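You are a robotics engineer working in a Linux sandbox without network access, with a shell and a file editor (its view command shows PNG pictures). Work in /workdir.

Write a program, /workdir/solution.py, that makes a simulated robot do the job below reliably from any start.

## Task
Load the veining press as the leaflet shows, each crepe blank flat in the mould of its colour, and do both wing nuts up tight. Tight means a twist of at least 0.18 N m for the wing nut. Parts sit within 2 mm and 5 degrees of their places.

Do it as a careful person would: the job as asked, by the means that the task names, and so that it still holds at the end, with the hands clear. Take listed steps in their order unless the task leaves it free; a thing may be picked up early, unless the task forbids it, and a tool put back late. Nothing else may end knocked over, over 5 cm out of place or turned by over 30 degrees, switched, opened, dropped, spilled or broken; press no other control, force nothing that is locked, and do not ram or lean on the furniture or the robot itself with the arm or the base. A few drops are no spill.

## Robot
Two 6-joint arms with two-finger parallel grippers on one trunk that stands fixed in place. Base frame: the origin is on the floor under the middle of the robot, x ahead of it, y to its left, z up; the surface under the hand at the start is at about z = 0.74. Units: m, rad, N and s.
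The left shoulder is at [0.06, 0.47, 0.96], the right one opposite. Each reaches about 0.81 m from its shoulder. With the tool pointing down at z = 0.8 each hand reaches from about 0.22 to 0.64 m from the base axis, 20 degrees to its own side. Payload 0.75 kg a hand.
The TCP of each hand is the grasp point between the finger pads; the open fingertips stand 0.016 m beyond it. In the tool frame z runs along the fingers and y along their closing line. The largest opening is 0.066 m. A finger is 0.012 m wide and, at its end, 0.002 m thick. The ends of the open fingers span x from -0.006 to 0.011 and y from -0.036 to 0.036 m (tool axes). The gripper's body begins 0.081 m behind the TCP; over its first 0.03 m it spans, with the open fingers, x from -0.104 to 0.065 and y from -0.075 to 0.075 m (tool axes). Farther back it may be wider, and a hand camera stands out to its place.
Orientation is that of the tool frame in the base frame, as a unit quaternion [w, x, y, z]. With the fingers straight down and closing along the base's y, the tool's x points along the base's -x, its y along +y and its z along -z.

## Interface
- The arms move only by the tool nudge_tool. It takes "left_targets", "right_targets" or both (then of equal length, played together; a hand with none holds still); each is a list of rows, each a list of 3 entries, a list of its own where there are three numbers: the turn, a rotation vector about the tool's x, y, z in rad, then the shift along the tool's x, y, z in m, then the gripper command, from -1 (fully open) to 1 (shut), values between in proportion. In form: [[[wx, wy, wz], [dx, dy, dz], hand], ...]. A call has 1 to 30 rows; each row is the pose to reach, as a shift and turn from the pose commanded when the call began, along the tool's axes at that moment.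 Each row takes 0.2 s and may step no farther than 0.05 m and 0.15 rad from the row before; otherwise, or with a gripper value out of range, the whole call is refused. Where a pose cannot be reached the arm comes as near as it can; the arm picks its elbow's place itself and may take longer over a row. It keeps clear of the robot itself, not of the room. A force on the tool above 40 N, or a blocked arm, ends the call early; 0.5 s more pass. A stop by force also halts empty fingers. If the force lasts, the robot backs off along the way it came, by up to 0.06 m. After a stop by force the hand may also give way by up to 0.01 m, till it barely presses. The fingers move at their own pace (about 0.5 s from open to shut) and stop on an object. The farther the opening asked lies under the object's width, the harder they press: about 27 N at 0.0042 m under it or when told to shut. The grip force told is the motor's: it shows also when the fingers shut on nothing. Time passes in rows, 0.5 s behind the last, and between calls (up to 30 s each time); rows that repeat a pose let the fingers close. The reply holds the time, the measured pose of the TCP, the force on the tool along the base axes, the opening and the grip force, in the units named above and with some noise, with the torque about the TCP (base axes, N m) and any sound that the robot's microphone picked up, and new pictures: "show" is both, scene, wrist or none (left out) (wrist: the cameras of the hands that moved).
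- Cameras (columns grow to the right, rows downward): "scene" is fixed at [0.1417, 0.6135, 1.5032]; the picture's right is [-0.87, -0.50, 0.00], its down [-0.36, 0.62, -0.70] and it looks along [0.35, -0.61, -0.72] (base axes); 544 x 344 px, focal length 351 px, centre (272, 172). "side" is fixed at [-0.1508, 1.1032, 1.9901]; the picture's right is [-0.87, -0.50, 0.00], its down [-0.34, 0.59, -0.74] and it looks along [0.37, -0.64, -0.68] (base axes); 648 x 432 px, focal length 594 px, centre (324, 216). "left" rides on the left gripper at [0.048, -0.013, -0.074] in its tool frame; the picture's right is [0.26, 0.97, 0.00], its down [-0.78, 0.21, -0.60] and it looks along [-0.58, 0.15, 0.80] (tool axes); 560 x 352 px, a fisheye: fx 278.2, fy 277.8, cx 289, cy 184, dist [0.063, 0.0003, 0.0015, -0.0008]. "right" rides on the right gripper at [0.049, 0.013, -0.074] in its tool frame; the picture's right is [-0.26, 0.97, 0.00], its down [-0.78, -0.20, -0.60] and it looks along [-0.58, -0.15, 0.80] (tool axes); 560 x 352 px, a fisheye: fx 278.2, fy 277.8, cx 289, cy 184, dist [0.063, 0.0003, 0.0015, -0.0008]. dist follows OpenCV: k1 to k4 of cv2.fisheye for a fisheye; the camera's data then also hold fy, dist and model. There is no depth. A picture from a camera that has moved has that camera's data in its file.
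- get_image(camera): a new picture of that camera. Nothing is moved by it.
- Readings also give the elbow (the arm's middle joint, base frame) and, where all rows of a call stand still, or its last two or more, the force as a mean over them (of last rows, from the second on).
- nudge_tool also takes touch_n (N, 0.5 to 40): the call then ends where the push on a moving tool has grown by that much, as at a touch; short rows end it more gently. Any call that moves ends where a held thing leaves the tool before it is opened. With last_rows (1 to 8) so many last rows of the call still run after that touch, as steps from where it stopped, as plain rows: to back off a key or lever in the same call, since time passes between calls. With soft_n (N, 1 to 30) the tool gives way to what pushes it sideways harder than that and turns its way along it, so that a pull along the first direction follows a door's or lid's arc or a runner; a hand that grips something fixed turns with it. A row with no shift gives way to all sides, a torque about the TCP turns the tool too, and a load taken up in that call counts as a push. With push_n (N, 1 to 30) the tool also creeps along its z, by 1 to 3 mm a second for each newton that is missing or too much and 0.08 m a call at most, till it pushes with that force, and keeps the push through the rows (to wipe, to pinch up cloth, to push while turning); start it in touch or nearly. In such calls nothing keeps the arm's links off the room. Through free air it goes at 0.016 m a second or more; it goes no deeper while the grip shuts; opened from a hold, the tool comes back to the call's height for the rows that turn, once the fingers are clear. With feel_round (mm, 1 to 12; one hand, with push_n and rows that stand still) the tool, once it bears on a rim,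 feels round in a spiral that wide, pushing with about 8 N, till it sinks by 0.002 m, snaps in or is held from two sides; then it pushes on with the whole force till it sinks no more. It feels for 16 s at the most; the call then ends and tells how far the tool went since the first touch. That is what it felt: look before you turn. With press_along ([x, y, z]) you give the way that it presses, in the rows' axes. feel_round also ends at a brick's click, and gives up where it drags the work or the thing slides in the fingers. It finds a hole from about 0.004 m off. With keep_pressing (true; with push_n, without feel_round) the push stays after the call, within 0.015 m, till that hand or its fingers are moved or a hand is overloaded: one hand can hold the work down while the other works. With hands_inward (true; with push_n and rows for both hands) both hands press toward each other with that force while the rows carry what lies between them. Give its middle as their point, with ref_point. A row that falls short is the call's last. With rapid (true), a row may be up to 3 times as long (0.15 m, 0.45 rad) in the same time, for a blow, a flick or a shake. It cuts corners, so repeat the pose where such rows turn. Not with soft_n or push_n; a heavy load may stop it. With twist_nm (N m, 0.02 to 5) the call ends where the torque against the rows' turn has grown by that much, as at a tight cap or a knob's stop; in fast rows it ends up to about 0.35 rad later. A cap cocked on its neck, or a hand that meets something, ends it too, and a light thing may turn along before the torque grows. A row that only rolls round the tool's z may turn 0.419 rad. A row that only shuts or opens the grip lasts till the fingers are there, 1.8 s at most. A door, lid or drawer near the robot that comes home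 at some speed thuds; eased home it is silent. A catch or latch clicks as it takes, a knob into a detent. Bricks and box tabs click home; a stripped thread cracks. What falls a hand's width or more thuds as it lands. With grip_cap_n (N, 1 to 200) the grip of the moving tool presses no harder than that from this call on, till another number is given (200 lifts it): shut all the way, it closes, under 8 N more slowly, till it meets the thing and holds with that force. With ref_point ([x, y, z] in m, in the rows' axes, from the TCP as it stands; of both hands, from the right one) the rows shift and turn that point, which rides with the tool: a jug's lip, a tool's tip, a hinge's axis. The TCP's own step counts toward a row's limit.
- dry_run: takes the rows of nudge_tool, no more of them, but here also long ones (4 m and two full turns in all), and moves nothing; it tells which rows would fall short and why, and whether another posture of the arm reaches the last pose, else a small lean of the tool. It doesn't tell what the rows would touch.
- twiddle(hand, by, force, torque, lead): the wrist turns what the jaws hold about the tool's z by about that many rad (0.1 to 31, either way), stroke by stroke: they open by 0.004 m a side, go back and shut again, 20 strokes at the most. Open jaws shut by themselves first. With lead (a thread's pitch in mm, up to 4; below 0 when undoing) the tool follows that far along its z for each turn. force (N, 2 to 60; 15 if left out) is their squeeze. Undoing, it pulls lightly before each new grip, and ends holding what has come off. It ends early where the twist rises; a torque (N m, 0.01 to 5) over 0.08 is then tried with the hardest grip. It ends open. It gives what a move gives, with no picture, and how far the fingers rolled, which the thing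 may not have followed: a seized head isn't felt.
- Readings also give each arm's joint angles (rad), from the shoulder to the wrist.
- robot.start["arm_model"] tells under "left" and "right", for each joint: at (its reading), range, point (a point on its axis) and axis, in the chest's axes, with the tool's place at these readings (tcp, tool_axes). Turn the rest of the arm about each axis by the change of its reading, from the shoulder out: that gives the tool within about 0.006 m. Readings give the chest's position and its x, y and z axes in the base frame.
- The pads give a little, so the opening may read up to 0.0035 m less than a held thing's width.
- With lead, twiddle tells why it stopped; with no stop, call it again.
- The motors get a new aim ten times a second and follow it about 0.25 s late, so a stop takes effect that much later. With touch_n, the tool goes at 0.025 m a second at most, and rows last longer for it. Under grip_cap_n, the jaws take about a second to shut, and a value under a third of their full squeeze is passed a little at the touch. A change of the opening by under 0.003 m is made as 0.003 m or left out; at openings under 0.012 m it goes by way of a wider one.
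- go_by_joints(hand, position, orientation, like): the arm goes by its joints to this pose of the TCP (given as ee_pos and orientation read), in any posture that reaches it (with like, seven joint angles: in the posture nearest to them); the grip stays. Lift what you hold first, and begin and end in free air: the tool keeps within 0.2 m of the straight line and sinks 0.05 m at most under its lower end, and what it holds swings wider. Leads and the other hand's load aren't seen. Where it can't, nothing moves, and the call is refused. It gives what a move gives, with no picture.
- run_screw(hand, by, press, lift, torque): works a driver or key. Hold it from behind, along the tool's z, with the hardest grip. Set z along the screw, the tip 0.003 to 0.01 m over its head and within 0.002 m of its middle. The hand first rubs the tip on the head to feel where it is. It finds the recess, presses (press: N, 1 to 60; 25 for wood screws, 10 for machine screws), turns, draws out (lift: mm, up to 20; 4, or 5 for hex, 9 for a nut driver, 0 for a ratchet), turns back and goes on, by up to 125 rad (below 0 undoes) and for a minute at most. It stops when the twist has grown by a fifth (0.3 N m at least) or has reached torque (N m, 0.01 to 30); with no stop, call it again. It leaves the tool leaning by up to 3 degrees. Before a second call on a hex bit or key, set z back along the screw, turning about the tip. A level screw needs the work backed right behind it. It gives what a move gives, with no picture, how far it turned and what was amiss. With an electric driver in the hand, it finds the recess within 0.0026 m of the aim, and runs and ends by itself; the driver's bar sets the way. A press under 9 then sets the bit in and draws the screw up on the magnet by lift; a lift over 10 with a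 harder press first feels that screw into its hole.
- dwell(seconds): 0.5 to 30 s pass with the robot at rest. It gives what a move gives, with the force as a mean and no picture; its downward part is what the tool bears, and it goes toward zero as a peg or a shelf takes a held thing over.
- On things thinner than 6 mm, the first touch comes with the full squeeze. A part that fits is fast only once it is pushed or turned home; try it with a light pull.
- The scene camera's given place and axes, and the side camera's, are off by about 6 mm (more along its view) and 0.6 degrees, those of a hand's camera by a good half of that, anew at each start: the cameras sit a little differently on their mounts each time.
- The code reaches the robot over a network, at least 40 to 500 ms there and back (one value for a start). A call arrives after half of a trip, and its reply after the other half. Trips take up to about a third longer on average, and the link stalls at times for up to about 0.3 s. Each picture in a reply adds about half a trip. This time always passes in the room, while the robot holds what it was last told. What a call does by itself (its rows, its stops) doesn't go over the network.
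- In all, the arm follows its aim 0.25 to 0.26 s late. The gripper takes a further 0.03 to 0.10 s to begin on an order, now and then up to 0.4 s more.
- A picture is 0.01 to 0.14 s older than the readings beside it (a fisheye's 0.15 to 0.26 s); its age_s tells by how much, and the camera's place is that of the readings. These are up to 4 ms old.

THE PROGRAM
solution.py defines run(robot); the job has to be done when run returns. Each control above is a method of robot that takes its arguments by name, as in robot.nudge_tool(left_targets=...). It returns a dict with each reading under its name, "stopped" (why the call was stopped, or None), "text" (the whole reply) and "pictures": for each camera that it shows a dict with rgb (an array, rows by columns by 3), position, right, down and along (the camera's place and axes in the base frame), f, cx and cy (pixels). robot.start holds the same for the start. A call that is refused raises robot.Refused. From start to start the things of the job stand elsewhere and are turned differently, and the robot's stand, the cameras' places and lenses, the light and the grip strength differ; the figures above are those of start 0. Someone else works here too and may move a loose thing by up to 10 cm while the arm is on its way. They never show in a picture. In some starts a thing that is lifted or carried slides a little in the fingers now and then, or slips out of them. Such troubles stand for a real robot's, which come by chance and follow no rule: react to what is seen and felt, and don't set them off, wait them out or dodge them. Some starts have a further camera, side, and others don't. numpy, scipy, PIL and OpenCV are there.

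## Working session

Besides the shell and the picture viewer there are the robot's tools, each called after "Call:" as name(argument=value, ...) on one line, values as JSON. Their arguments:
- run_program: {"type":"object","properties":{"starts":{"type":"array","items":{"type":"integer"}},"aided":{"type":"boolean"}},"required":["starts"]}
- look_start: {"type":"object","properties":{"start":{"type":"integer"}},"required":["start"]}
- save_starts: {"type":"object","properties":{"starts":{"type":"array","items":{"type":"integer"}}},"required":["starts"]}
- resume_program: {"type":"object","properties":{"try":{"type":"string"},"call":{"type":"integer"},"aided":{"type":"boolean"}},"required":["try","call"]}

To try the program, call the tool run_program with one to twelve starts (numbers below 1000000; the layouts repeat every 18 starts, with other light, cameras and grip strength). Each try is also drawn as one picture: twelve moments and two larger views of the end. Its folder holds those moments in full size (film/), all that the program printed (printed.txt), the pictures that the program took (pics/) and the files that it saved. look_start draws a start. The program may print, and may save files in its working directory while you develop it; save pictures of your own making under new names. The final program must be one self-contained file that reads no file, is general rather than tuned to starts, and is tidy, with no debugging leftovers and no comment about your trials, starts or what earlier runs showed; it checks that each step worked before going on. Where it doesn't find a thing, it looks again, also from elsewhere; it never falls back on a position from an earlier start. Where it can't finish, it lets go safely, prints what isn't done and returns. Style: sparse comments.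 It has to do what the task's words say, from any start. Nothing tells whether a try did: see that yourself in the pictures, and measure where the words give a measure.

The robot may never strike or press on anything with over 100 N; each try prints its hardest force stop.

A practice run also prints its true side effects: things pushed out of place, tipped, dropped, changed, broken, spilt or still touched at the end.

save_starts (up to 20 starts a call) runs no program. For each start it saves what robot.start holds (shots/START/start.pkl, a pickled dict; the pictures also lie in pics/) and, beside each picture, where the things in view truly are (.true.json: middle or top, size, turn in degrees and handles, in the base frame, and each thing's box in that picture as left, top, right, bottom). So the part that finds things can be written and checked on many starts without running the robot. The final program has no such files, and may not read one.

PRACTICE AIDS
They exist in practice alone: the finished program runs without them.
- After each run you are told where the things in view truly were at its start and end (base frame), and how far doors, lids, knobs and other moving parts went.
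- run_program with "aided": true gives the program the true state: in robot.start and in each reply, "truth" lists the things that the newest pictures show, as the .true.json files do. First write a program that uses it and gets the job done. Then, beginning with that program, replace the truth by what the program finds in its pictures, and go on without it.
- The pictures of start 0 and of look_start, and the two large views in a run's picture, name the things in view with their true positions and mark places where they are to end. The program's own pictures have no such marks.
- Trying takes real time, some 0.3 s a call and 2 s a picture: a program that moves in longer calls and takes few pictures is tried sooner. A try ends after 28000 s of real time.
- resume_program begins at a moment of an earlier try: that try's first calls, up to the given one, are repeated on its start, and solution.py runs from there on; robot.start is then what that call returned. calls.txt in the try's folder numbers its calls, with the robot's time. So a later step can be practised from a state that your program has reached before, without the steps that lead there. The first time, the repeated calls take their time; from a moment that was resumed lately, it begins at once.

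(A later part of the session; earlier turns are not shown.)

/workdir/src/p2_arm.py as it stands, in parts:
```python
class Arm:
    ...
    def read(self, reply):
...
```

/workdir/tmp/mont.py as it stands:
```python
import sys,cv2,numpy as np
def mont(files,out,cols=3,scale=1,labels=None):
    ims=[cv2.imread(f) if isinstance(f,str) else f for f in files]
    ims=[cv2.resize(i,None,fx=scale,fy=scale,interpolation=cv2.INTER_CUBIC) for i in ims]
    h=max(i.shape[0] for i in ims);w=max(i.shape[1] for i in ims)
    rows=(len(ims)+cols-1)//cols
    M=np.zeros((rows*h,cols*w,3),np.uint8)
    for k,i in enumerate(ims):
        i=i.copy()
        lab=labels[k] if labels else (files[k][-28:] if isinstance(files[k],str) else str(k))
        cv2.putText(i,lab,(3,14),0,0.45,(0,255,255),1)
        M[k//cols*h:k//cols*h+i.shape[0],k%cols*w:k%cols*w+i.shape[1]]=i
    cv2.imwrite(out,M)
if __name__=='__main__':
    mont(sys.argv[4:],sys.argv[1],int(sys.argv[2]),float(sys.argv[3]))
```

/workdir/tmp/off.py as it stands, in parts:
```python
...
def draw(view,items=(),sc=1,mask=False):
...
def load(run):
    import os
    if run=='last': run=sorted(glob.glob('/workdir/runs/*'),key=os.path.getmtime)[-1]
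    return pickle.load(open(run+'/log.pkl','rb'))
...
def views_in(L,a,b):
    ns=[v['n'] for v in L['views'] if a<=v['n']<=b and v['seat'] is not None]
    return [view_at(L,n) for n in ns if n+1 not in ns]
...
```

```bash
cd /workdir && cat src/p3_vision.py
```

```text
# ---------------------------------------------------------------- pictures

# Redness and yellowness beyond the table's, from log ratios of the channels: lowest and highest of each.
COLOURS = {
    "green": ((-1.0, -0.38), (-0.15, 0.7)),
    "pink": ((0.12, 0.6), (-0.75, -0.22)),
    "blue": ((-0.6, -0.2), (-0.8, -0.3)),
    "lime": ((-3.0, -0.7), (0.9, 6.0)),
    "magenta": ((0.8, 5.0), (-2.5, -0.45)),
    "orange": ((0.02, 0.17), (-0.12, 0.45)),
    "pale": ((-0.1, -0.022), (-0.17, 0.07)),
    "steel": ((-0.2, 0.05), (-0.55, -0.17)),
    "brass": ((-0.8, 0.2), (0.36, 6.0)),
}


def sample(image, pixels):
    shape, row = pixels.shape[:-1], pixels.reshape(-1, 2).astype(np.float32)
    grid = np.pad(row, ((0, -len(row) % 512), (0, 0))).reshape(-1, 512, 2)
    values = cv2.remap(image, grid[..., 0], grid[..., 1], cv2.INTER_LINEAR, borderMode=cv2.BORDER_CONSTANT)
    return values.reshape((-1,) + image.shape[2:])[:len(row)].reshape(shape + image.shape[2:])


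def camera_of(picture):
    u, _, v = np.linalg.svd(np.array([picture["right"], picture["down"], picture["along"]], float).T)
    return frame(picture["position"], u @ v)


class View:
    """A picture from a hand camera. Its place follows the arm's calibration."""

    def __init__(self, picture, arm):
        self.arm = arm
        self.q = solve_joints(arm.shoulder, camera_of(picture) @ inverse(arm.seat))
        self.focal = np.array([picture["f"], picture.get("fy", picture["f"])])
        self.centre = np.array([picture["cx"], picture["cy"]], float)
        self.bend = np.array(picture["dist"], float)
        rgb = np.asarray(picture["rgb"], np.float32)
        logs = np.log(cv2.GaussianBlur(rgb, (0, 0), 1.0) + 4)
        tones = np.dstack([logs[..., 0] - logs[..., 1], logs[..., 1] - logs[..., 2], logs.max(2)])
        if arm.table_tones is None:
            wood = (tones[..., 2] > 4.2) & (tones[..., 0] > 0.04) & (tones[..., 1] > 0.15)
            arm.table_tones = np.median(tones[wood], 0)
        self.tones = tones - arm.table_tones
        self.tones[..., 0] -= 0.3 * self.tones[..., 1]
        self.clear = self.not_fingers()
        red_green, green_blue, brightness = arm.table_tones
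        white = np.exp(brightness - np.cumsum([0, red_green - 0.17, green_blue - 0.32]))
        self.image = cv2.GaussianBlur(rgb, (0, 0), 0.7) / white.astype(np.float32)
        self.tints = 2 * (self.image - self.image.mean(2, keepdims=True))

    def not_fingers(self):
        dark = (self.tones[..., 2] < -0.85).astype(np.uint8)
        _, labels = cv2.connectedComponents(dark)
        thick = cv2.erode((self.tones[..., 2] < -1.2).astype(np.uint8), np.ones((19, 19), np.uint8)) > 0
        fingers = np.isin(labels, np.unique(labels[thick])) & (dark > 0)
        clear = cv2.erode(1 - fingers.astype(np.float32), np.ones((7, 7), np.uint8))
        clear[:3], clear[-3:], clear[:, :3], clear[:, -3:] = 0, 0, 0, 0
        return clear

    def hand(self, errors=None):
        errors = self.arm.errors if errors is None else errors
        return forward(self.arm.shoulder, self.q + errors[:6])

    def place(self, errors=None):
        errors = self.arm.errors if errors is None else errors
        return self.hand(errors) @ self.arm.seat @ twist(errors[6:12])

    def pixels(self, local, errors=None):
        """Where points, given in the camera's frame, lie in the picture."""
        lens = (self.arm.errors if errors is None else errors)[12:]
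        radius = np.maximum(np.hypot(local[..., 0], local[..., 1]), 1e-9)
        angle = np.minimum(np.arctan2(radius, local[..., 2]), 1.5)
        bent = angle * np.polyval(np.r_[self.bend[::-1], 1], angle ** 2)
        return self.centre + lens[:2] + self.focal * (1 + lens[2]) * local[..., :2] * (bent / radius)[..., None]

    def project(self, points):
        return self.pixels(apply(inverse(self.place()), points))

    def sees(self, points):
        return sample(self.clear, self.project(points)) > 0.99

    def hide(self, points):
        """Leaves out what lies behind a held thing."""
        hull = cv2.convexHull(np.round(self.project(points)).astype(np.int32))
        cv2.fillConvexPoly(self.clear, hull, 0)
        cv2.polylines(self.clear, [hull], True, 0, 9)

    def likeness(self, colour):
        """From 0 to 1 for each pixel."""
        result = np.clip((self.tones[..., 2] + 1.3) / 0.3, 0, 1)
        for channel, (low, high) in enumerate(COLOURS[colour]):
            value, blur = self.tones[..., channel], 0.1 * min(high - low, 1.5)
            result = result * np.clip(np.minimum(value - low, high - value) / (2 * blur) + 0.5, 0, 1)
        return result.astype(np.float32)

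    def edges_near(self, edges, pose, reach, image):
        """Finds the picture's edge across each edge point: pixels, normals, and which were seen and found."""
        relative = inverse(self.place()) @ pose
        at = self.pixels(apply(relative, edges[:, :3]))
        along = unit(self.pixels(apply(relative, edges[:, :3] + 1e-4 * edges[:, 3:])) - at + 1e-9)
        across = along[:, ::-1] * [1, -1]
        steps = np.arange(-reach - 1, reach + 1.01, 0.5)
        profile = sum(sample(image, (at + k * along)[:, None] + steps[:, None] * across[:, None]) for k in (-1, 0, 1))
        slope = np.linalg.norm(profile[:, 2:] - profile[:, :-2], axis=2) / 3
        steps, rows = steps[1:-1], np.arange(len(at))
        peak = np.pad((slope[:, 1:-1] >= slope[:, :-2]) & (slope[:, 1:-1] >= slope[:, 2:]), ((0, 0), (1, 1)))
        best = np.argmax((peak * slope * np.exp(-0.5 * (steps / reach) ** 2))[:, 1:-1], 1) + 1
        before, top, after = (slope[rows, best + k] for k in (-1, 0, 1))
        offset = steps[best] + 0.25 * np.clip((before - after) / np.minimum(before - 2 * top + after, -1e-6), -2, 2)
        found = at + offset[:, None] * across
        seen = (sample(self.clear, at) > 0.99) & (sample(self.clear, found) > 0.99)
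        return found, across, seen, seen & peak[rows, best] & (top > 0.02)


# ---------------------------------------------------------------- shapes

STUD_SPACING, STUD_RADIUS, STUD_HEIGHT = 0.132, 0.004, 0.096
BASE, PLATE, POCKET = 0.018, 0.014, 0.0035
STUDS = np.array([[STUD_SPACING / 2, 0, 0], [-STUD_SPACING / 2, 0, 0]])


def rim(corners, z, step=0.003):
    """Points and tangents along a closed outline."""
    parts = []
    for start, end in zip(corners, np.roll(corners, -1, 0)):
        count = max(int(np.linalg.norm(end - start) / step), 1)
        points = start + (end - start) * ((np.arange(count) + 0.5) / count)[:, None]
        parts.append(np.c_[points, np.full(count, z), np.tile(unit(end - start), (count, 1)), np.zeros(count)])
    return np.vstack(parts)


def rectangle(length, width):
    return np.array([[1, 1], [-1, 1], [-1, -1], [1, -1]]) * [length / 2, width / 2]


def circle(radius, x=0.0, count=24):
    angles = np.arange(count) * 2 * np.pi / count
    return np.c_[x + radius * np.cos(angles), radius * np.sin(angles)]


def lens(length, width):
    x = np.linspace(-1, 1, 15)[:-1]
    half = np.c_[x * length / 2, (1 - x ** 2) * width / 2]
    return np.vstack([half, -half])


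class Shape:
    """A flat-topped thing. Its frame lies in the middle of its underside, with x along it."""

    def __init__(self, name, colour, outline, height, marks=(), period=np.pi):
        self.name, self.colour, self.outline, self.height, self.period = name, colour, outline, height, period
        self.length, self.width = np.ptp(outline, axis=0)
        self.rims = np.vstack([rim(corners, height) for corners in (outline, *marks)])
        grid = np.mgrid[-1:1:25j, -1:1:9j].reshape(2, -1).T * [self.length / 2, self.width / 2] * 0.85
        inside = [cv2.pointPolygonTest((1e3 * outline).astype(np.float32), tuple(1.1e3 * p), False) > 0 for p in grid]
        self.face = np.c_[grid[inside], np.full(sum(inside), height)]
        self.hull = np.vstack([rim(outline, z, 0.01)[:, :3] for z in (0, height)])

    def edges(self, eye):
        return self.rims


class Studs:
    """The steel parts of the press's two studs, from some height up."""
    name, colour, period = "studs", "steel", np.pi

    def __init__(self, start):
        self.heights = np.arange(max(start + 0.002, 0.066), STUD_HEIGHT - 0.001, 0.0007)[:, None]

    def edges(self, eye):
        parts = []
        for stud in STUDS:
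            sight = (eye - stud) * [1, 1, 0]
            angle = np.arccos(min(STUD_RADIUS / np.linalg.norm(sight), 1))
            for side in (1, -1):
                foot = stud + STUD_RADIUS * turn(side * angle * Z) @ unit(sight)
                parts.append(np.c_[foot + self.heights * Z, np.tile(Z, (len(self.heights), 1))])
        return np.vstack(parts)


HOLES = [circle(0.0045, x) for x in STUDS[:, 0]]
LEAF_MOULD = Shape("leaf mould", "green", rectangle(0.16, 0.05), PLATE, HOLES)
PETAL_MOULD = Shape("petal mould", "pink", rectangle(0.16, 0.05), PLATE, HOLES)
COVER_MOULD = Shape("cover mould", "blue", rectangle(0.16, 0.05), PLATE, HOLES)
PRESSURE_PLATE = Shape("pressure plate", "orange", rectangle(0.176, 0.052), PLATE, HOLES)
LEAF_BLANK = Shape("leaf blank", "lime", lens(0.084, 0.03), 0.003)
PETAL_BLANK = Shape("petal blank", "magenta", lens(0.084, 0.03), 0.003)
WASHER = Shape("washer", "steel", circle(0.012, count=40), 0.003, [circle(0.0044)], period=0)
BOARD = Shape("blank board", "pale", rectangle(0.21, 0.27), 0.018)
PRESS = Shape("press base", "orange", rectangle(0.198, 0.088), BASE)

# Stands and pegs on the blank board: x, y, length, width, top.
BOARD_FITTINGS = ([(x, y, size, size, 0.031) for x in (0.06, -0.06) for y, size in ((-0.1, 0.018), (-0.035, 0.007))]
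                  + [(0, y, 0.05, 0.016, 0.026) for y in (0.035, 0.1)])


# ---------------------------------------------------------------- finding and measuring

def least_squares(misses, start, spread, scale, rounds=3, prior=None):
    """Robust Gauss-Newton; spread tells how far each unknown may be from its prior."""
    x = np.array(start, float)
    prior = x.copy() if prior is None else prior
    for _ in range(rounds):
        miss = misses(x)
        slopes = np.stack([(misses(x + 1e-3 * step) - miss) / 1e-3 for step in np.diag(spread)], 1)
        weights = 1 / (scale ** 2 + miss ** 2) / 4
        normal = slopes.T @ (slopes * weights[:, None]) + np.eye(len(x))
        x -= spread * np.linalg.solve(normal, slopes.T @ (weights * miss) + (x - prior) / spread)
    return x


class Sighting:
    """The edges of one shape as found in one view."""

    def __init__(self, shape, pose, view, reach):
        self.shape, self.view = shape, view
        edges = shape.edges(apply(inverse(pose), view.place()[:3, 3]))
        found, across, seen, good = view.edges_near(edges, pose, reach, view.tints if shape.colour == "steel" else view.image)
        self.points, self.found, self.across = edges[good, :3], found[good], across[good]
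        self.seen, self.total = seen.sum(), len(edges)

    def misses(self, relative, errors=None):
        return ((self.view.pixels(apply(relative, self.points), errors) - self.found) * self.across).sum(1)


LEVEL = np.array([0.02, 0.02, 1e-5, 1e-5, 1e-5, 0.2])
NEARLY_LEVEL = np.array([0.02, 0.02, 0.002, 0.015, 0.015, 0.2])
FREE = np.array([0.02, 0.02, 0.02, 0.1, 0.1, 0.2])


def fit(shape, pose, views, spread=LEVEL, reaches=(10, 6, 3, 2, 1.5)):
    """Moves the pose till the shape's edges lie on those in the views.

    Returns it with the share of the edges in sight that match, and the share in sight.
    """
    x = np.zeros(6)
    eyes = [inverse(view.place()) @ pose for view in views]
    for reach in reaches:
        sightings = [Sighting(shape, pose @ twist(x), view, reach) for view in views]

        def misses(change):
            return np.concatenate([s.misses(eye @ twist(change)) for s, eye in zip(sightings, eyes)])

        x = least_squares(misses, x, spread, 0.15 * reach, 2, np.zeros(6))
    seen = sum(s.seen for s in sightings)
    return pose @ twist(x), (abs(misses(x)) < 0.8).sum() / max(seen, 10), seen / sum(s.total for s in sightings)


def like(pose, other, shape):
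    """The same pose of a symmetric thing, turned to be nearest to another."""
    angle = yaw_of(inverse(pose) @ other)
    return pose @ flat(0, 0, 0, angle - wrap(angle, shape.period) if shape.period else angle)


def coloured(shape, pose, view):
    """How much of the shape's top has its colour, as far as it is in sight."""
    points = apply(pose, shape.face)
    seen = view.sees(points)
    return sample(view.likeness(shape.colour), view.project(points))[seen].sum() / max(seen.sum(), 10)


def candidates(shape, view, near, radius, count=3):
    """Level poses within a radius of a point where the view shows a patch of the shape's size and colour."""
    cell = shape.length / 60 + 0.0004
    rim_width = max(0.008, 3 * cell)
    half = int((np.hypot(shape.length, shape.width) / 2 + rim_width) / cell) + 1
    steps = np.arange(-int(radius / cell) - half, int(radius / cell) + half + 1) * cell
    grid = np.dstack([*np.meshgrid(near[0] + steps, near[1] + steps), np.full((len(steps),) * 2, near[2])])
    pixels = view.project(grid + shape.height / 2 * Z)
    votes = (2 * sample(view.likeness(shape.colour), pixels) - 1) * (sample(view.clear, pixels) > 0.99)
    scores, yaws = [], np.arange(0, shape.period + 1e-6, np.pi / 40)
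    for yaw in yaws:
        inside = np.zeros((2 * half + 1,) * 2, np.uint8)
        corners = shape.outline @ turn(yaw * Z)[:2, :2].T / cell + half
        cv2.fillPoly(inside, [np.round(16 * corners).astype(np.int32)], 1, shift=4)
        around = (cv2.distanceTransform(1 - inside, cv2.DIST_L2, 3) <= rim_width / cell) - inside
        kernel = inside / inside.sum() - 0.6 * around / around.sum()
        scores.append(cv2.filter2D(votes.astype(np.float32), -1, kernel.astype(np.float32), borderType=cv2.BORDER_CONSTANT))
    best, which = np.max(scores, 0), np.argmax(scores, 0)
    best[(np.linalg.norm(grid - near, axis=2) > radius) | (best < cv2.dilate(best, np.ones((9, 9), np.uint8)))] = -1
    poses = []
    for _ in range(count):
        spot = np.unravel_index(np.argmax(best), best.shape)
        if best[spot] < 0.5:
            break
        poses.append(flat(*grid[spot], yaws[which[spot]]))
        best[np.linalg.norm(grid - grid[spot], axis=2) < 0.6 * shape.width] = -1
    return poses


def detect(shape, view, near, radius, spread=NEARLY_LEVEL):
    """Poses of the shape in one view, the most certain first."""
    results = []
    for guess in candidates(shape, view, near, radius):
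        pose, matched, seen = fit(shape, guess, [view], spread)
        colour = coloured(shape, pose, view)
        if matched > 0.5 and seen > 0.4 and colour > 0.5:
            results.append((matched + colour + seen, pose))
    return [pose for _, pose in sorted(results, key=lambda result: -result[0])]


ERROR_SPREAD = np.r_[0.002, 0.02, 0.02, 0.04, 0.04, 0.06, [0.004] * 3, [0.007] * 3, 2.5, 2.5, 0.005]


def bundle(arm, groups, scale):
    """Fits the arm's joint offsets, camera mount and lens to groups [pose, sightings] of level things at rest."""
    def level(k, x):
        dx, dy, dyaw = x[15 + 3 * k:18 + 3 * k]
        return groups[k][0] @ flat(dx, dy, 0, dyaw)

    def misses(x):
        eyes = {view: inverse(view.place(x[:15])) for view in {s.view for _, group in groups for s in group}}
        return np.concatenate([s.misses(eyes[s.view] @ level(k, x), x[:15])
                               for k, (_, group) in enumerate(groups) for s in group])

    spread = np.r_[ERROR_SPREAD, [0.05, 0.05, 0.3] * len(groups)]
    x = least_squares(misses, np.r_[arm.errors, np.zeros(3 * len(groups))], spread, scale, 3, 0 * spread)
    typical = np.median(abs(misses(x)))
    for k, pose in enumerate([level(k, x) for k in range(len(groups))]):
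        groups[k][0] = pose
    arm.errors = x[:15]
    return typical


def calibrate(arm, views, things):
    """Calibrates from views of things, given as (shape, rough pose). Returns their poses, or None if they don't agree."""
    groups = []
    for shape, pose in things:
        found = [(view, detect(shape, view, pose[:3, 3], 0.07, FREE)) for view in views]
        group = [Sighting(shape, like(poses[0], pose, shape), view, 1.5)
                 for view, poses in found if poses]
        groups.append([pose, group])
    if len({s.view for _, group in groups for s in group}) < 0.6 * len(views):
        return None
    before = arm.errors
    for scale in (20, 4, 1):
        bundle(arm, arm.groups + groups, scale)
    for reach in (4, 2):
        for (shape, _), group in zip(things, groups):
            group[1] = [Sighting(shape, group[0], view, reach) for view in views]
        typical = bundle(arm, arm.groups + groups, 0.15 * reach)
    arm.typical = typical
    if typical > 0.35:
        arm.errors = before
        return None
    arm.groups += groups
    return [pose for pose, _ in groups]
```

```bash
cd /workdir && cat src/p5_bench.py dev/dbg.py dev/e10.py tmp/off.py tmp/t5.py
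```

```text
# ---------------------------------------------------------------- getting about

def hand_points(opening):
    """Points on the outside of the hand, in the tool frame."""
    points = [(x, side * (opening / 2 + y), FINGERTIP - back)
              for back in np.r_[0:0.03:0.005, 0.03:0.1:0.012] for side in (1, -1)
              for x in np.linspace(-0.006 - 0.1 * back, 0.006 + 0.2 * back, 3) for y in (0, 0.002 + 0.41 * back)]
    body = np.mgrid[-0.104:0.065:13j, -0.075:0.075:11j, -0.081:-0.081:1j].reshape(3, -1).T
    sides = [rim(rectangle(0.169, 0.15) - [0.0195, 0], z, 0.025)[:, :3] for z in (-0.11, -0.14)]
    return np.vstack([points, body, *sides])


def block(pose, length, width, height):
    return inverse(pose), np.array([length / 2, width / 2, height])


FIXTURES = [block(flat(0, 0, TABLE, 0), 0.36, 2.0, 0.03)]
LEAFLET_FOOT, LEAFLET_NORMAL = np.array([0.74, 0, TABLE]), unit(np.array([-0.81, 0, 0.58]))


def clearance(points, blocks):
    """The least distance from the table, the leaflet and some blocks."""
    least = min((points[:, 2] - TABLE).min(), ((points - LEAFLET_FOOT) @ LEAFLET_NORMAL).min())
    for to_block, size in blocks:
        local = apply(to_block, points)
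        local[:, :2] = abs(local[:, :2])
        beyond = local - size
        least = min(least, (np.linalg.norm(np.maximum(beyond, 0), axis=1) + np.minimum(beyond.max(1), 0)).min())
    return least


class Bench:
    """The two arms and what is known about the things on the table."""

    def __init__(self, robot):
        self.left, self.right = Arm(robot, "left"), Arm(robot, "right")
        self.parked = set()
        self.press = self.board = None
        self.loose = {}
        self.stack = BASE
        self.random = np.random.default_rng(0)

    def blocks(self, without=None):
        blocks = list(FIXTURES)
        if self.press is not None:
            blocks += [block(self.press, 0.2, 0.09, BASE), block(self.press, 0.176, 0.052, self.stack)]
            if without is not PRESS:
                blocks += [block(self.press @ frame(stud), 0.012, 0.012, STUD_HEIGHT) for stud in STUDS]
        if self.board is not None:
            blocks.append(block(self.board, BOARD.length, BOARD.width, BOARD.height))
            blocks += [block(self.board @ frame((x, y, 0)), *size) for x, y, *size in BOARD_FITTINGS]
        return blocks + [block(pose, shape.length, shape.width, shape.height)
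                         for shape, pose in self.loose.items() if shape is not without]

    def outside(self, arm):
        points = hand_points(max(arm.opening, arm.width))
        return points if arm.held is None else np.vstack([points, apply(arm.held[1], arm.held[0].hull)])

    def take_turn(self, arm):
        """Gets the other arm out of the way."""
        other = self.left if arm is self.right else self.right
        if other not in self.parked:
            self.parked.add(other)
            self.move(other, frame((0.33, 0.41 * other.sign, 1.0), pointing(0)))
        self.parked.discard(arm)

    def travel(self, arm, pose):
        self.take_turn(arm)
        self.move(arm, pose)

    def move(self, arm, pose):
        """Goes to a pose, no higher over things than needed."""
        points, blocks, start = self.outside(arm), self.blocks(), arm.target
        margin = min(0.02, *(clearance(apply(end, points), blocks) - 0.002 for end in (start, pose)))
        for height in min(start[2, 3], pose[2, 3]) + np.arange(0, 0.26, 0.02):
            first, second = (self.raised(arm, end, height) for end in (start, pose))
            across = list(np.linspace(arm.joints(first), arm.joints(second), 25))
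            if all(clearance(apply(forward(arm.shoulder, q + arm.offsets), points), blocks) > margin for q in across):
                break
        if not arm.run_through(arm.between(start, first) + across + arm.between(second, pose)):
            arm.resync()
            raise Trouble(f"the {arm.side} arm was stopped on its way")

    @staticmethod
    def raised(arm, pose, height):
        pose = shifted(pose, max(height - pose[2, 3], 0) * Z)
        wrist = pose[:3, 3] - HAND * pose[:3, 2] - arm.shoulder
        spare = np.sqrt(max(STRETCH ** 2 - wrist[2] ** 2, 0)) / np.hypot(*wrist[:2])
        return shifted(pose, min(spare - 1, 0) * wrist * [1, 1, 0])

    # ------------------------------------------------------------ looking

    def viewpoints(self, arm, points, distances, lean=0.3, count=60):
        """Random poses from which the hand camera has the points in sight, the best first."""
        middle, blocks, outside = points.mean(0), self.blocks(), self.outside(arm)
        radial = np.arctan2(*(middle - arm.shoulder)[1::-1])
        camera, found = arm.seat @ twist(arm.errors[6:12]), []
        for _ in range(40 * count):
            yaw, pitch, slope, ahead, aside = self.random.uniform(-1, 1, 5)
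            axes = pointing(radial + 2.2 * yaw, lean * pitch, lean * slope)
            wide = 0.25 if arm.held is None else 0.9
            sight = unit(np.array([-0.35 - 0.35 * ahead, wide * aside + 0.08 * arm.sign, 1]))
            pose = frame(middle - axes @ (camera[:3, 3] + self.random.uniform(*distances) * sight), axes)
            if not arm.reaches(pose, 0.04):
                continue
            share = np.mean(sample(arm.view.clear, arm.view.pixels(apply(inverse(pose @ camera), points))) > 0.99)
            if share > 0.6 and clearance(apply(pose, outside), blocks) > 0.025 and apply(pose, outside)[:, 2].min() > TABLE + 0.055:
                found.append((share, pose))
                if len(found) == count:
                    break
        return sorted(found, key=lambda item: -item[0])

    def peer(self, arm, pose):
        self.travel(arm, pose)
        return self.snap(arm)

    @staticmethod
    def snap(arm):
        view = arm.look()
        if arm.held is not None:
            view.hide(apply(view.hand() @ arm.held[1], arm.held[0].hull))
        return view

    def views_of(self, arm, points, distances, count=2):
        """Pictures of some points from different sides, with little travel."""
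        middle, views = points.mean(0), []
        for lean in (0.3, 0.6, 0.9):
            options = self.viewpoints(arm, points, distances, lean)
            if len(options) > 15:
                break
        for _ in range(count if options else 0):
            def merit(option):
                share, pose = option
                sight = unit((pose @ arm.seat)[:3, 3] - middle)
                apart_by = min([np.linalg.norm(sight - unit(v.place()[:3, 3] - middle)) for v in views] + [0.7])
                return 2 * share + 1.5 * apart_by + 0.5 * sight[2] - 0.1 * abs(arm.joints(pose) - arm.goal).max()
            views.append(self.peer(arm, max(options, key=merit)[1]))
        return views

    def measure(self, arm, shape, pose, spread=FREE, count=2):
        """The pose of a thing, from near by; None if it isn't about there."""
        size = max(shape.length, shape.width)
        points = apply(pose, shape.edges(np.ones(3))[::5, :3])
        views = self.views_of(arm, points, (0.12 + 0.3 * size, 0.15 + 0.6 * size), count)
        for view in views:
            for guess in detect(shape, view, pose[:3, 3], 0.03, spread)[:1]:
                result, matched, _ = fit(shape, like(guess, pose, shape), views, spread, (6, 3, 2, 1.5))
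                if matched > 0.6:
                    return result
        return None

    def survey(self, arm, near):
        """Yields pictures of a place, then of all the table that the arm can see."""
        spots = [near[:2], near[:2]] + [(x, y * arm.sign) for x, y in ((0.55, 0.3), (0.58, 0.05), (0.35, 0.0), (0.33, 0.3), (0.55, 0.48))] * 2
        for x, y in spots:
            patch = np.c_[circle(0.1, count=12) + [x, y], np.full(12, BOARD_TOP)]
            yield from self.views_of(arm, patch, (0.27, 0.36), 1)

    def find(self, arm, shape, near, spread=FREE):
        """Looks for a thing where it was, then farther and farther away, and measures it."""
        for view in self.survey(arm, near):
            below = view.place() @ np.r_[0, -0.05, 0.27, 1]
            for guess in detect(shape, view, np.r_[below[:2], near[2]], 0.25, spread):
                pose = self.measure(arm, shape, guess, spread)
                if pose is not None:
                    return pose
        raise Trouble(f"the {shape.name} was not found")

    def calibrate(self, arm, shapes, near):
        """Views things that lie level at a known height from many postures. Returns their poses."""
        for view in self.survey(arm, near):
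            things = [(shape, flat(*poses[0][:2, 3], near[2], yaw_of(poses[0]))) for shape in shapes
                      for poses in [detect(shape, view, near, 0.25, FREE)] if poses]
            if len(things) < len(shapes):
                continue
            points = np.vstack([apply(pose, shape.rims[::7, :3]) for shape, pose in things])
            size = np.linalg.norm(points - points.mean(0), axis=1).max()
            options = [pose for _, pose in self.viewpoints(arm, points, (0.08 + size, 0.19 + size), 0.5, 120)[:80]]
            joints = np.array([arm.joints(pose) for pose in options]) * [1, 1, 1, 1, 1, 0.5]
            chosen = [0]
            while len(chosen) < 11:
                chosen.append(np.argmax(np.linalg.norm(joints[:, None] - joints[chosen], axis=2).min(1)))
            views = [self.peer(arm, options[k]) for k in sorted(chosen, key=lambda k: joints[k, 5])]
            poses = calibrate(arm, views, things)
            if poses is not None:
                return poses
        raise Trouble(f"the {arm.side} camera could not be calibrated")


import pickle as _pk, time as _tm, traceback as _tb
np.set_printoptions(precision=2,suppress=True,linewidth=200)
_F=open('dbg.txt','w');STORE=[];VIEWS=[];_T=[0.0];NC=[0]
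def D(*a): print('%4.0f #%d'%(_T[0],NC[0]),*a,file=_F,flush=True)
def err(a,b): return np.r_[(a[:3,3]-b[:3,3])*1e3,np.degrees(rotvec(a@inverse(b)))]
def P6(p): return 'None' if p is None else '(%.1f %.1f %.1f yaw %.1f tilt %.1f)'%(*(p[:3,3]*1e3),np.degrees(yaw_of(p)),np.degrees(tilt_of(p)))
def extra(o): return [l for l in o['text'].split('\n') if not l.startswith(('left_','right_','time','chest','left joints','right joints'))]
def dump(x=None): _pk.dump(dict(store=STORE,views=VIEWS,x=x),open('log.pkl','wb'))
_read=Arm.read
def _r(self,reply):
    _read(self,reply)
    if reply is not self.robot.start: NC[0]+=1
    _T[0]=reply['time']
    if reply['stopped'] or 'out of reach' in reply['text']: D('  STOP',self.side,reply['stopped'],extra(reply))
    for side,p in (reply.get('pictures') or {}).items():
        if side==self.side: VIEWS.append(dict(n=NC[0],side=side,pic=p,errors=self.errors.copy(),seat=getattr(self,'seat',None),tones=self.table_tones,opening=self.opening))
Arm.read=_r
def trace(cls,name,show=lambda r:P6(r) if isinstance(r,np.ndarray) else str(r)[:60]):
    f=getattr(cls,name)
    def g(self,*a,**k):
        d=' '.join(getattr(x,'name',getattr(x,'side','')) for x in a).strip()
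        try: r=f(self,*a,**k)
        except Trouble as e: D(name,d,'TROUBLE',e);raise
        D(name,d,'->',show(r));return r
    setattr(cls,name,g)
def guarded(f):
    def run(robot):
        t=_tm.process_time()
        try: f(robot)
        except Exception: D(_tb.format_exc())
        D('cpu %.0f'%(_tm.process_time()-t));dump()
    return run
trace(Bench,'measure');trace(Bench,'find');trace(Bench,'calibrate',lambda r:[P6(p) for p in r])
@guarded
def run(robot):
    B=Bench(robot);L,R=B.left,B.right
    for A in (L,R): A.resync()
    B.press=None
    for A,shapes,near in ((L,[LEAF_MOULD,PETAL_MOULD,COVER_MOULD],[0.53,0.3,0.766]),(R,[BOARD],[0.58,-0.28,0.74])):
        B.travel(A,frame((0.36,0.28*A.sign,1.0),pointing(0)));B.snap(A)
        B.calibrate(A,shapes,np.array(near));D('typ %.2f'%A.typical,A.errors[:12]*1e3,A.errors[12:])
        p=B.find(A,PRESS,np.array([0.55,0.0,0.74]),NEARLY_LEVEL)
        B.press=p
        if A is L: B.find(A,PRESSURE_PLATE,np.array(near))
        else:
            for s in (LEAF_BLANK,WASHER): B.find(A,s,np.array([0.58,-0.28,0.766]))
import pickle,sys,time,glob
sys.path.insert(0,'/workdir/tmp')
from mont import mont
for f in sorted(glob.glob('/workdir/src/p[0-4]*.py')): exec(compile(open(f).read(),f,'exec'))
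np.set_printoptions(precision=2,suppress=True,linewidth=200)
def err(a,b): return np.r_[(a[:3,3]-b[:3,3])*1e3,np.degrees(rotvec(a@inverse(b)))]
class R:
    def __init__(s,start): s.start=start
def draw(view,items=(),sc=1,mask=False):
    im=np.clip(view.image[...,::-1]*170,0,255).astype(np.uint8)
    if mask: im[view.clear<0.5]=(80,0,80)
    im=cv2.resize(im,None,fx=sc,fy=sc,interpolation=cv2.INTER_CUBIC)
    for shape,pose in items:
        E=shape.edges(apply(inverse(pose),view.place()[:3,3]))
        for u in view.project(apply(pose,E[:,:3])):
            x,y=np.round((u+.5)*sc-.5).astype(int)
            if 0<=x<im.shape[1] and 0<=y<im.shape[0]: im[y,x]=(0,0,255) if shape.colour not in('magenta',) else (255,255,0)
    return im
class FakeArm:
    def __init__(s,d,errors=None):
        s.side=d['side'];s.sign=1 if s.side=='left' else -1;s.shoulder=np.array([0.06,0.47*s.sign,0.96]);s.errors=d['errors'] if errors is None else errors
        s.seat=d['seat'];s.table_tones=d['tones']
def load(run):
    import os
    if run=='last': run=sorted(glob.glob('/workdir/runs/*'),key=os.path.getmtime)[-1]
    return pickle.load(open(run+'/log.pkl','rb'))
def view_at(L,n,side=None,errors=None):
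    d=[v for v in L['views'] if v['n']<=n and v['seat'] is not None and side in(None,v['side'])][-1]
    v=View(d['pic'],FakeArm(d,errors));v.n=d['n'];v.opening=d['opening'];return v
def views_in(L,a,b):
    ns=[v['n'] for v in L['views'] if a<=v['n']<=b and v['seat'] is not None]
    return [view_at(L,n) for n in ns if n+1 not in ns]
def crop(view,items,centre,half,sc):
    im=draw(view,items,sc);u=((view.project(np.array(centre))+.5)*sc).astype(int);h=half*sc
    im=cv2.copyMakeBorder(im,h,h,h,h,0);u=np.clip(u,0,[im.shape[1]-2*h,im.shape[0]-2*h]);return im[u[1]:u[1]+2*h,u[0]:u[0]+2*h]
exec(open('/workdir/tmp/off.py').read())
L=load('runs/014_start12');ims=[]
for a,b,p in((36,46,flat(.6074,-.0886,.74,np.radians(11.3))),(87,104,flat(.5985,-.0815,.74,np.radians(11.3)))):
    V=views_in(L,a,b)
    p,m,s=fit(PRESS,p,V,LEVEL,(4,2,1.5));print(p[:3,3]*1e3,np.degrees(yaw_of(p)),m,s)
    S=Studs(0)
    for sp in(0.131,0.132,0.133):
      for STUD_RADIUS in (0.0036,0.0038,0.004,0.0042):
        STUDS=np.array([[sp/2,0,0],[-sp/2,0,0]])
        q,m,s=fit(S,p,V,LEVEL,(6,3,2,1.5));print('  ',sp,STUD_RADIUS,q[:3,3]*1e3,np.degrees(yaw_of(q)).round(2),round(m,2))
    STUDS=np.array([[.066,0,0],[-.066,0,0]]);STUD_RADIUS=0.004
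    q,m,s=fit(S,p,V,LEVEL,(6,3,2,1.5))
    for v in V:
        g=Sighting(S,q,v,4);e=g.misses(inverse(v.place())@q);k=(g.points[:,0]>0)
        print(v.n,[np.round(np.median(e[kk]),2) for kk in (k,~k) if kk.any()])
```

View /workdir/start0/pics/000_side.png

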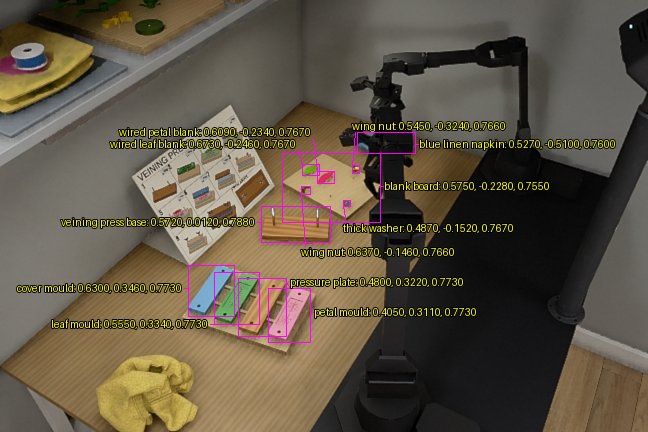

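```bash
cd /workdir && ls shots/0 shots/0/pics; python3 - <<'E'
import json,glob
for s in range(18):
    f=glob.glob(f'shots/{s}/pics/*scene*.true.json')[0]
    d=json.load(open(f))
    if s==0: print(json.dumps(d)[:3500])
E
ls runs; ls runs/014_start12; head -c 1500 runs/014_start12/printed.txt
```

```text
shots/0:
pics
start.pkl

shots/0/pics:
000_left.json
000_left.png
000_left.true.json
000_right.json
000_right.png
000_right.true.json
000_scene.json
000_scene.png
000_scene.true.json
000_side.json
000_side.png
000_side.true.json
{"time_s": 0.0, "things": [{"name": "veining press base", "centre": [0.572, 0.012, 0.788], "size": [0.2, 0.09, 0.096], "yaw": 27.0, "tilt": 0, "foot_top_z": [0.74, 0.836], "box": [214, 149, 283, 186]}, {"name": "leaf mould", "centre": [0.555, 0.334, 0.773], "size": [0.16, 0.05, 0.014], "yaw": -81.0, "tilt": 0, "foot_top_z": [0.766, 0.78], "box": [153, 222, 208, 286]}, {"name": "wired leaf blank", "centre": [0.673, -0.246, 0.767], "size": [0.084, 0.03, 0.003], "yaw": -100.0, "tilt": 0, "foot_top_z": [0.766, 0.769], "box": [256, 108, 272, 119]}, {"name": "petal mould", "centre": [0.405, 0.311, 0.773], "size": [0.16, 0.05, 0.014], "yaw": -81.0, "tilt": 0, "foot_top_z": [0.766, 0.78], "box": [213, 240, 263, 311]}, {"name": "wired petal blank", "centre": [0.609, -0.234, 0.767], "size": [0.084, 0.03, 0.003], "yaw": -100.0, "tilt": 0, "foot_top_z": [0.766, 0.769], "box": [271, 115, 287, 127]}, {"name": "cover mould", "centre": [0.63, 0.346, 0.773], "size": [0.16, 0.05, 0.014], "yaw": -81.0, "tilt": 0, "foot_top_z": [0.766, 0.78], "box": [125, 213, 181, 275]}, {"name": "pressure plate", "centre": [0.48, 0.322, 0.773], "size": [0.176, 0.052, 0.014], "yaw": -81.0, "tilt": 0, "foot_top_z": [0.766, 0.78], "box": [180, 228, 237, 302]}, {"name": "thick washer",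 "centre": [0.487, -0.152, 0.767], "size": [0.024, 0.024, 0.003], "yaw": -100.0, "tilt": 0, "foot_top_z": [0.766, 0.769], "box": [296, 143, 304, 149]}, {"name": "thick washer", "centre": [0.466, -0.27, 0.767], "size": [0.024, 0.024, 0.003], "yaw": -100.0, "tilt": 0, "foot_top_z": [0.766, 0.769], "box": [318, 125, 325, 131]}, {"name": "wing nut", "centre": [0.637, -0.146, 0.766], "size": [0.039, 0.016, 0.021], "yaw": -91.0, "tilt": 90, "foot_top_z": [0.758, 0.774], "box": [254, 129, 264, 137]}, {"name": "wing nut", "centre": [0.545, -0.324, 0.766], "size": [0.039, 0.016, 0.021], "yaw": 115.0, "tilt": 90, "foot_top_z": [0.758, 0.774]}, {"name": "blank board", "centre": [0.575, -0.228, 0.755], "size": [0.21, 0.27, 0.031], "yaw": -100.0, "tilt": 0, "foot_top_z": [0.74, 0.771], "box": [237, 99, 337, 165]}, {"name": "blue linen napkin", "centre": [0.527, -0.51, 0.76], "corners": [[0.432, -0.561, 0.753], [0.572, -0.572, 0.763], [0.643, -0.487, 0.741], [0.475, -0.452, 0.754]], "top_z": 0.799, "own_corners": [[0.514, -0.512, 0.741], [0.455, -0.566, 0.741], [0.544, -0.542, 0.787], [0.643, -0.487, 0.741]], "lies_open": 0.16, "box": [303, 77, 355, 104]}]}
002_start1
003_start0
004_start0
005_start0
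006_start0
006_start5
006_start8
007_start0
008_start0
009_start1
009_start12
009_start15
009_start16
009_start4
009_start9
010_start12
011_start15
011_start16
011_start4
011_start9
012_start15
013_start15
014_start12
calls.txt
dbg.txt
film
film.png
log.pkl
pics
printed.txt
solution.py
```

```bash
cd /workdir && cat tmp/mont.py && cat > tmp/t6.py <<'E'
exec(open('/workdir/tmp/off.py').read())
L=load('runs/014_start12')
ns=[v['n'] for v in L['views'] if v['seat'] is not None];print(ns)
V=views_in(L,0,200)
print([(v.n,v.arm.side) for v in V])
mont([draw(v) for v in (V[3],V[8],V[-1],V[-4])],2,'/workdir/tmp/m1.png') if False else None
ims=[draw(v) for v in (V[3],V[8],V[-1],V[-4],V[-5],V[-2])]
cv2.imwrite('/workdir/tmp/m1.png',np.vstack([np.hstack(ims[i:i+2]) for i in (0,2,4)]))
E
python3 tmp/t6.py; cat runs/014_start12/dbg.txt; cat dev/e9.py
```

```text
import sys,cv2,numpy as np
def mont(files,out,cols=3,scale=1,labels=None):
    ims=[cv2.imread(f) if isinstance(f,str) else f for f in files]
    ims=[cv2.resize(i,None,fx=scale,fy=scale,interpolation=cv2.INTER_CUBIC) for i in ims]
    h=max(i.shape[0] for i in ims);w=max(i.shape[1] for i in ims)
    rows=(len(ims)+cols-1)//cols
    M=np.zeros((rows*h,cols*w,3),np.uint8)
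    for k,i in enumerate(ims):
        i=i.copy()
        lab=labels[k] if labels else (files[k][-28:] if isinstance(files[k],str) else str(k))
        cv2.putText(i,lab,(3,14),0,0.45,(0,255,255),1)
        M[k//cols*h:k//cols*h+i.shape[0],k%cols*w:k%cols*w+i.shape[1]]=i
    cv2.imwrite(out,M)
if __name__=='__main__':
    mont(sys.argv[4:],sys.argv[1],int(sys.argv[2]),float(sys.argv[3]))
[5, 7, 8, 10, 11, 13, 15, 17, 19, 20, 22, 24, 26, 28, 30, 32, 34, 35, 37, 39, 41, 42, 44, 46, 48, 50, 52, 55, 57, 58, 59, 61, 63, 65, 66, 68, 70, 71, 73, 75, 77, 79, 81, 82, 84, 86, 88, 90, 92, 94, 96, 98, 100, 102, 104, 106, 108, 110, 112, 114, 115, 117, 118]
[(5, 'left'), (8, 'left'), (11, 'left'), (13, 'left'), (15, 'left'), (17, 'left'), (20, 'left'), (22, 'left'), (24, 'left'), (26, 'left'), (28, 'left'), (30, 'left'), (32, 'left'), (35, 'left'), (37, 'left'), (39, 'left'), (42, 'left'), (44, 'left'), (46, 'left'), (48, 'left'), (50, 'left'), (52, 'left'), (55, 'right'), (59, 'right'), (61, 'right'), (63, 'right'), (66, 'right'), (68, 'right'), (71, 'right'), (73, 'right'), (75, 'right'), (77, 'right'), (79, 'right'), (82, 'right'), (84, 'right'), (86, 'right'), (88, 'right'), (90, 'right'), (92, 'right'), (94, 'right'), (96, 'right'), (98, 'right'), (100, 'right'), (102, 'right'), (104, 'right'), (106, 'right'), (108, 'right'), (110, 'right'), (112, 'right'), (115, 'right'), (118, 'right')]
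  73 #32 calibrate left -> ['(563.6 259.8 766.0 yaw 63.1 tilt 0.0)', '(428.0 328.1 766.0 yaw 63.2 tilt 0.0)', '(631.4 225.5 766.0 yaw 63.2 tilt 0.0)']
  73 #32 typ 0.28 [  0.01   2.72  -6.87  -5.58 -29.56  25.27  -0.72  -2.18  -1.01   3.16   4.29   3.76] [ 0.19 -0.1   0.  ]
  95 #39 measure left press base -> None
 113 #46 measure left press base -> (607.4 -88.6 739.2 yaw 12.4 tilt 3.2)
 113 #46 find left press base -> (607.4 -88.6 739.2 yaw 12.4 tilt 3.2)
 130 #52 measure left pressure plate -> (495.6 294.2 765.5 yaw 63.2 tilt 0.3)
 130 #52 find left pressure plate -> (495.6 294.2 765.5 yaw 63.2 tilt 0.3)
 204 #84 calibrate right -> ['(576.7 -292.0 740.0 yaw 91.1 tilt 0.0)']
 204 #84 typ 0.11 [  0.   -10.26  12.77  16.15  -0.12 -68.91  -0.66   3.78   2.42   4.08   1.    -0.32] [-1.46 -2.62 -0.  ]
 220 #90 measure right press base -> None
 236 #96 measure right press base -> None
 257 #104 measure right press base -> (599.5 -80.5 738.3 yaw 11.3 tilt 2.6)
 257 #104 find right press base -> (599.5 -80.5 738.3 yaw 11.3 tilt 2.6)
 271 #110 measure right leaf blank -> (676.8 -289.6 766.3 yaw 90.8 tilt 0.6)
 271 #110 find right leaf blank -> (676.8 -289.6 766.3 yaw 90.8 tilt 0.6)
 289 #118 measure right washer -> (475.8 -233.4 767.0 yaw 3.2 tilt 1.4)
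 289 #118 find right washer -> (475.8 -233.4 767.0 yaw 3.2 tilt 1.4)
 289 #118 cpu 11
def run(robot):
    A=Arm(robot,'right');A.resync();rng=np.random.default_rng(0)
    def sag(q): return SAG*gravity_load(A.shoulder,q)
    def band(q): return np.array([8,3,5,7,8,8])*1e-3+FRICTION_PER_LOAD*abs(gravity_load(A.shoulder,q))
    def e():
        x=err(A.pose,A.target);return '%.2f/%.2f/%.2f'%(np.linalg.norm(x[:2]),abs(x[2]),np.linalg.norm(x[3:]))
    for mode in ('gauss1','gauss2','pulse','pulse1'):
        bias=np.zeros(6)
        for k in range(6):
            P=frame([0.33,-0.03,0.86]+rng.uniform(-.03,.03,3),pointing(rng.uniform(0,2)))
            A.trim*=0;A.sweep(A.joints(P));o=mode+' '+e()
            g=A.goal;b=band(g);gain=np.ones(6)*0.7;last=np.zeros(6)
            for it in range(5):
                c=g-sag(g)+bias
                if mode=='gauss1': A.send([c+b*a*(-1)**i for i,a in enumerate(np.linspace(2.0,0.4,13))]+[c])
                elif mode=='gauss2': A.send([c+b*a*(-1)**i for i,a in enumerate(np.linspace(1.6,0.5,10)) for _ in (0,1)]+[c])
                else:
                    m=g-A.q;mv=abs(m)>0.0006
                    gain=np.where(mv&(np.sign(m)==last),gain+0.2,np.where(mv&(last!=0),gain-0.1,gain));last=np.sign(m)*mv
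                    A.send([c+b*gain*np.sign(m)*mv]*(2 if mode=='pulse' else 1)+[c])
                STORE.append((mode,k,it,(A.q-g)*1e3))
                if mode.startswith('gauss'): bias=bias-0.7*(A.q-g)
                o+='  '+e()
            p=A.pose;A.read(robot.dwell(seconds=2));x=err(A.pose,p)
            D(o,'| drift %.2f/%.2f'%(np.linalg.norm(x[:3]),np.linalg.norm(x[3:])),bias*1e3)
    dump()
```

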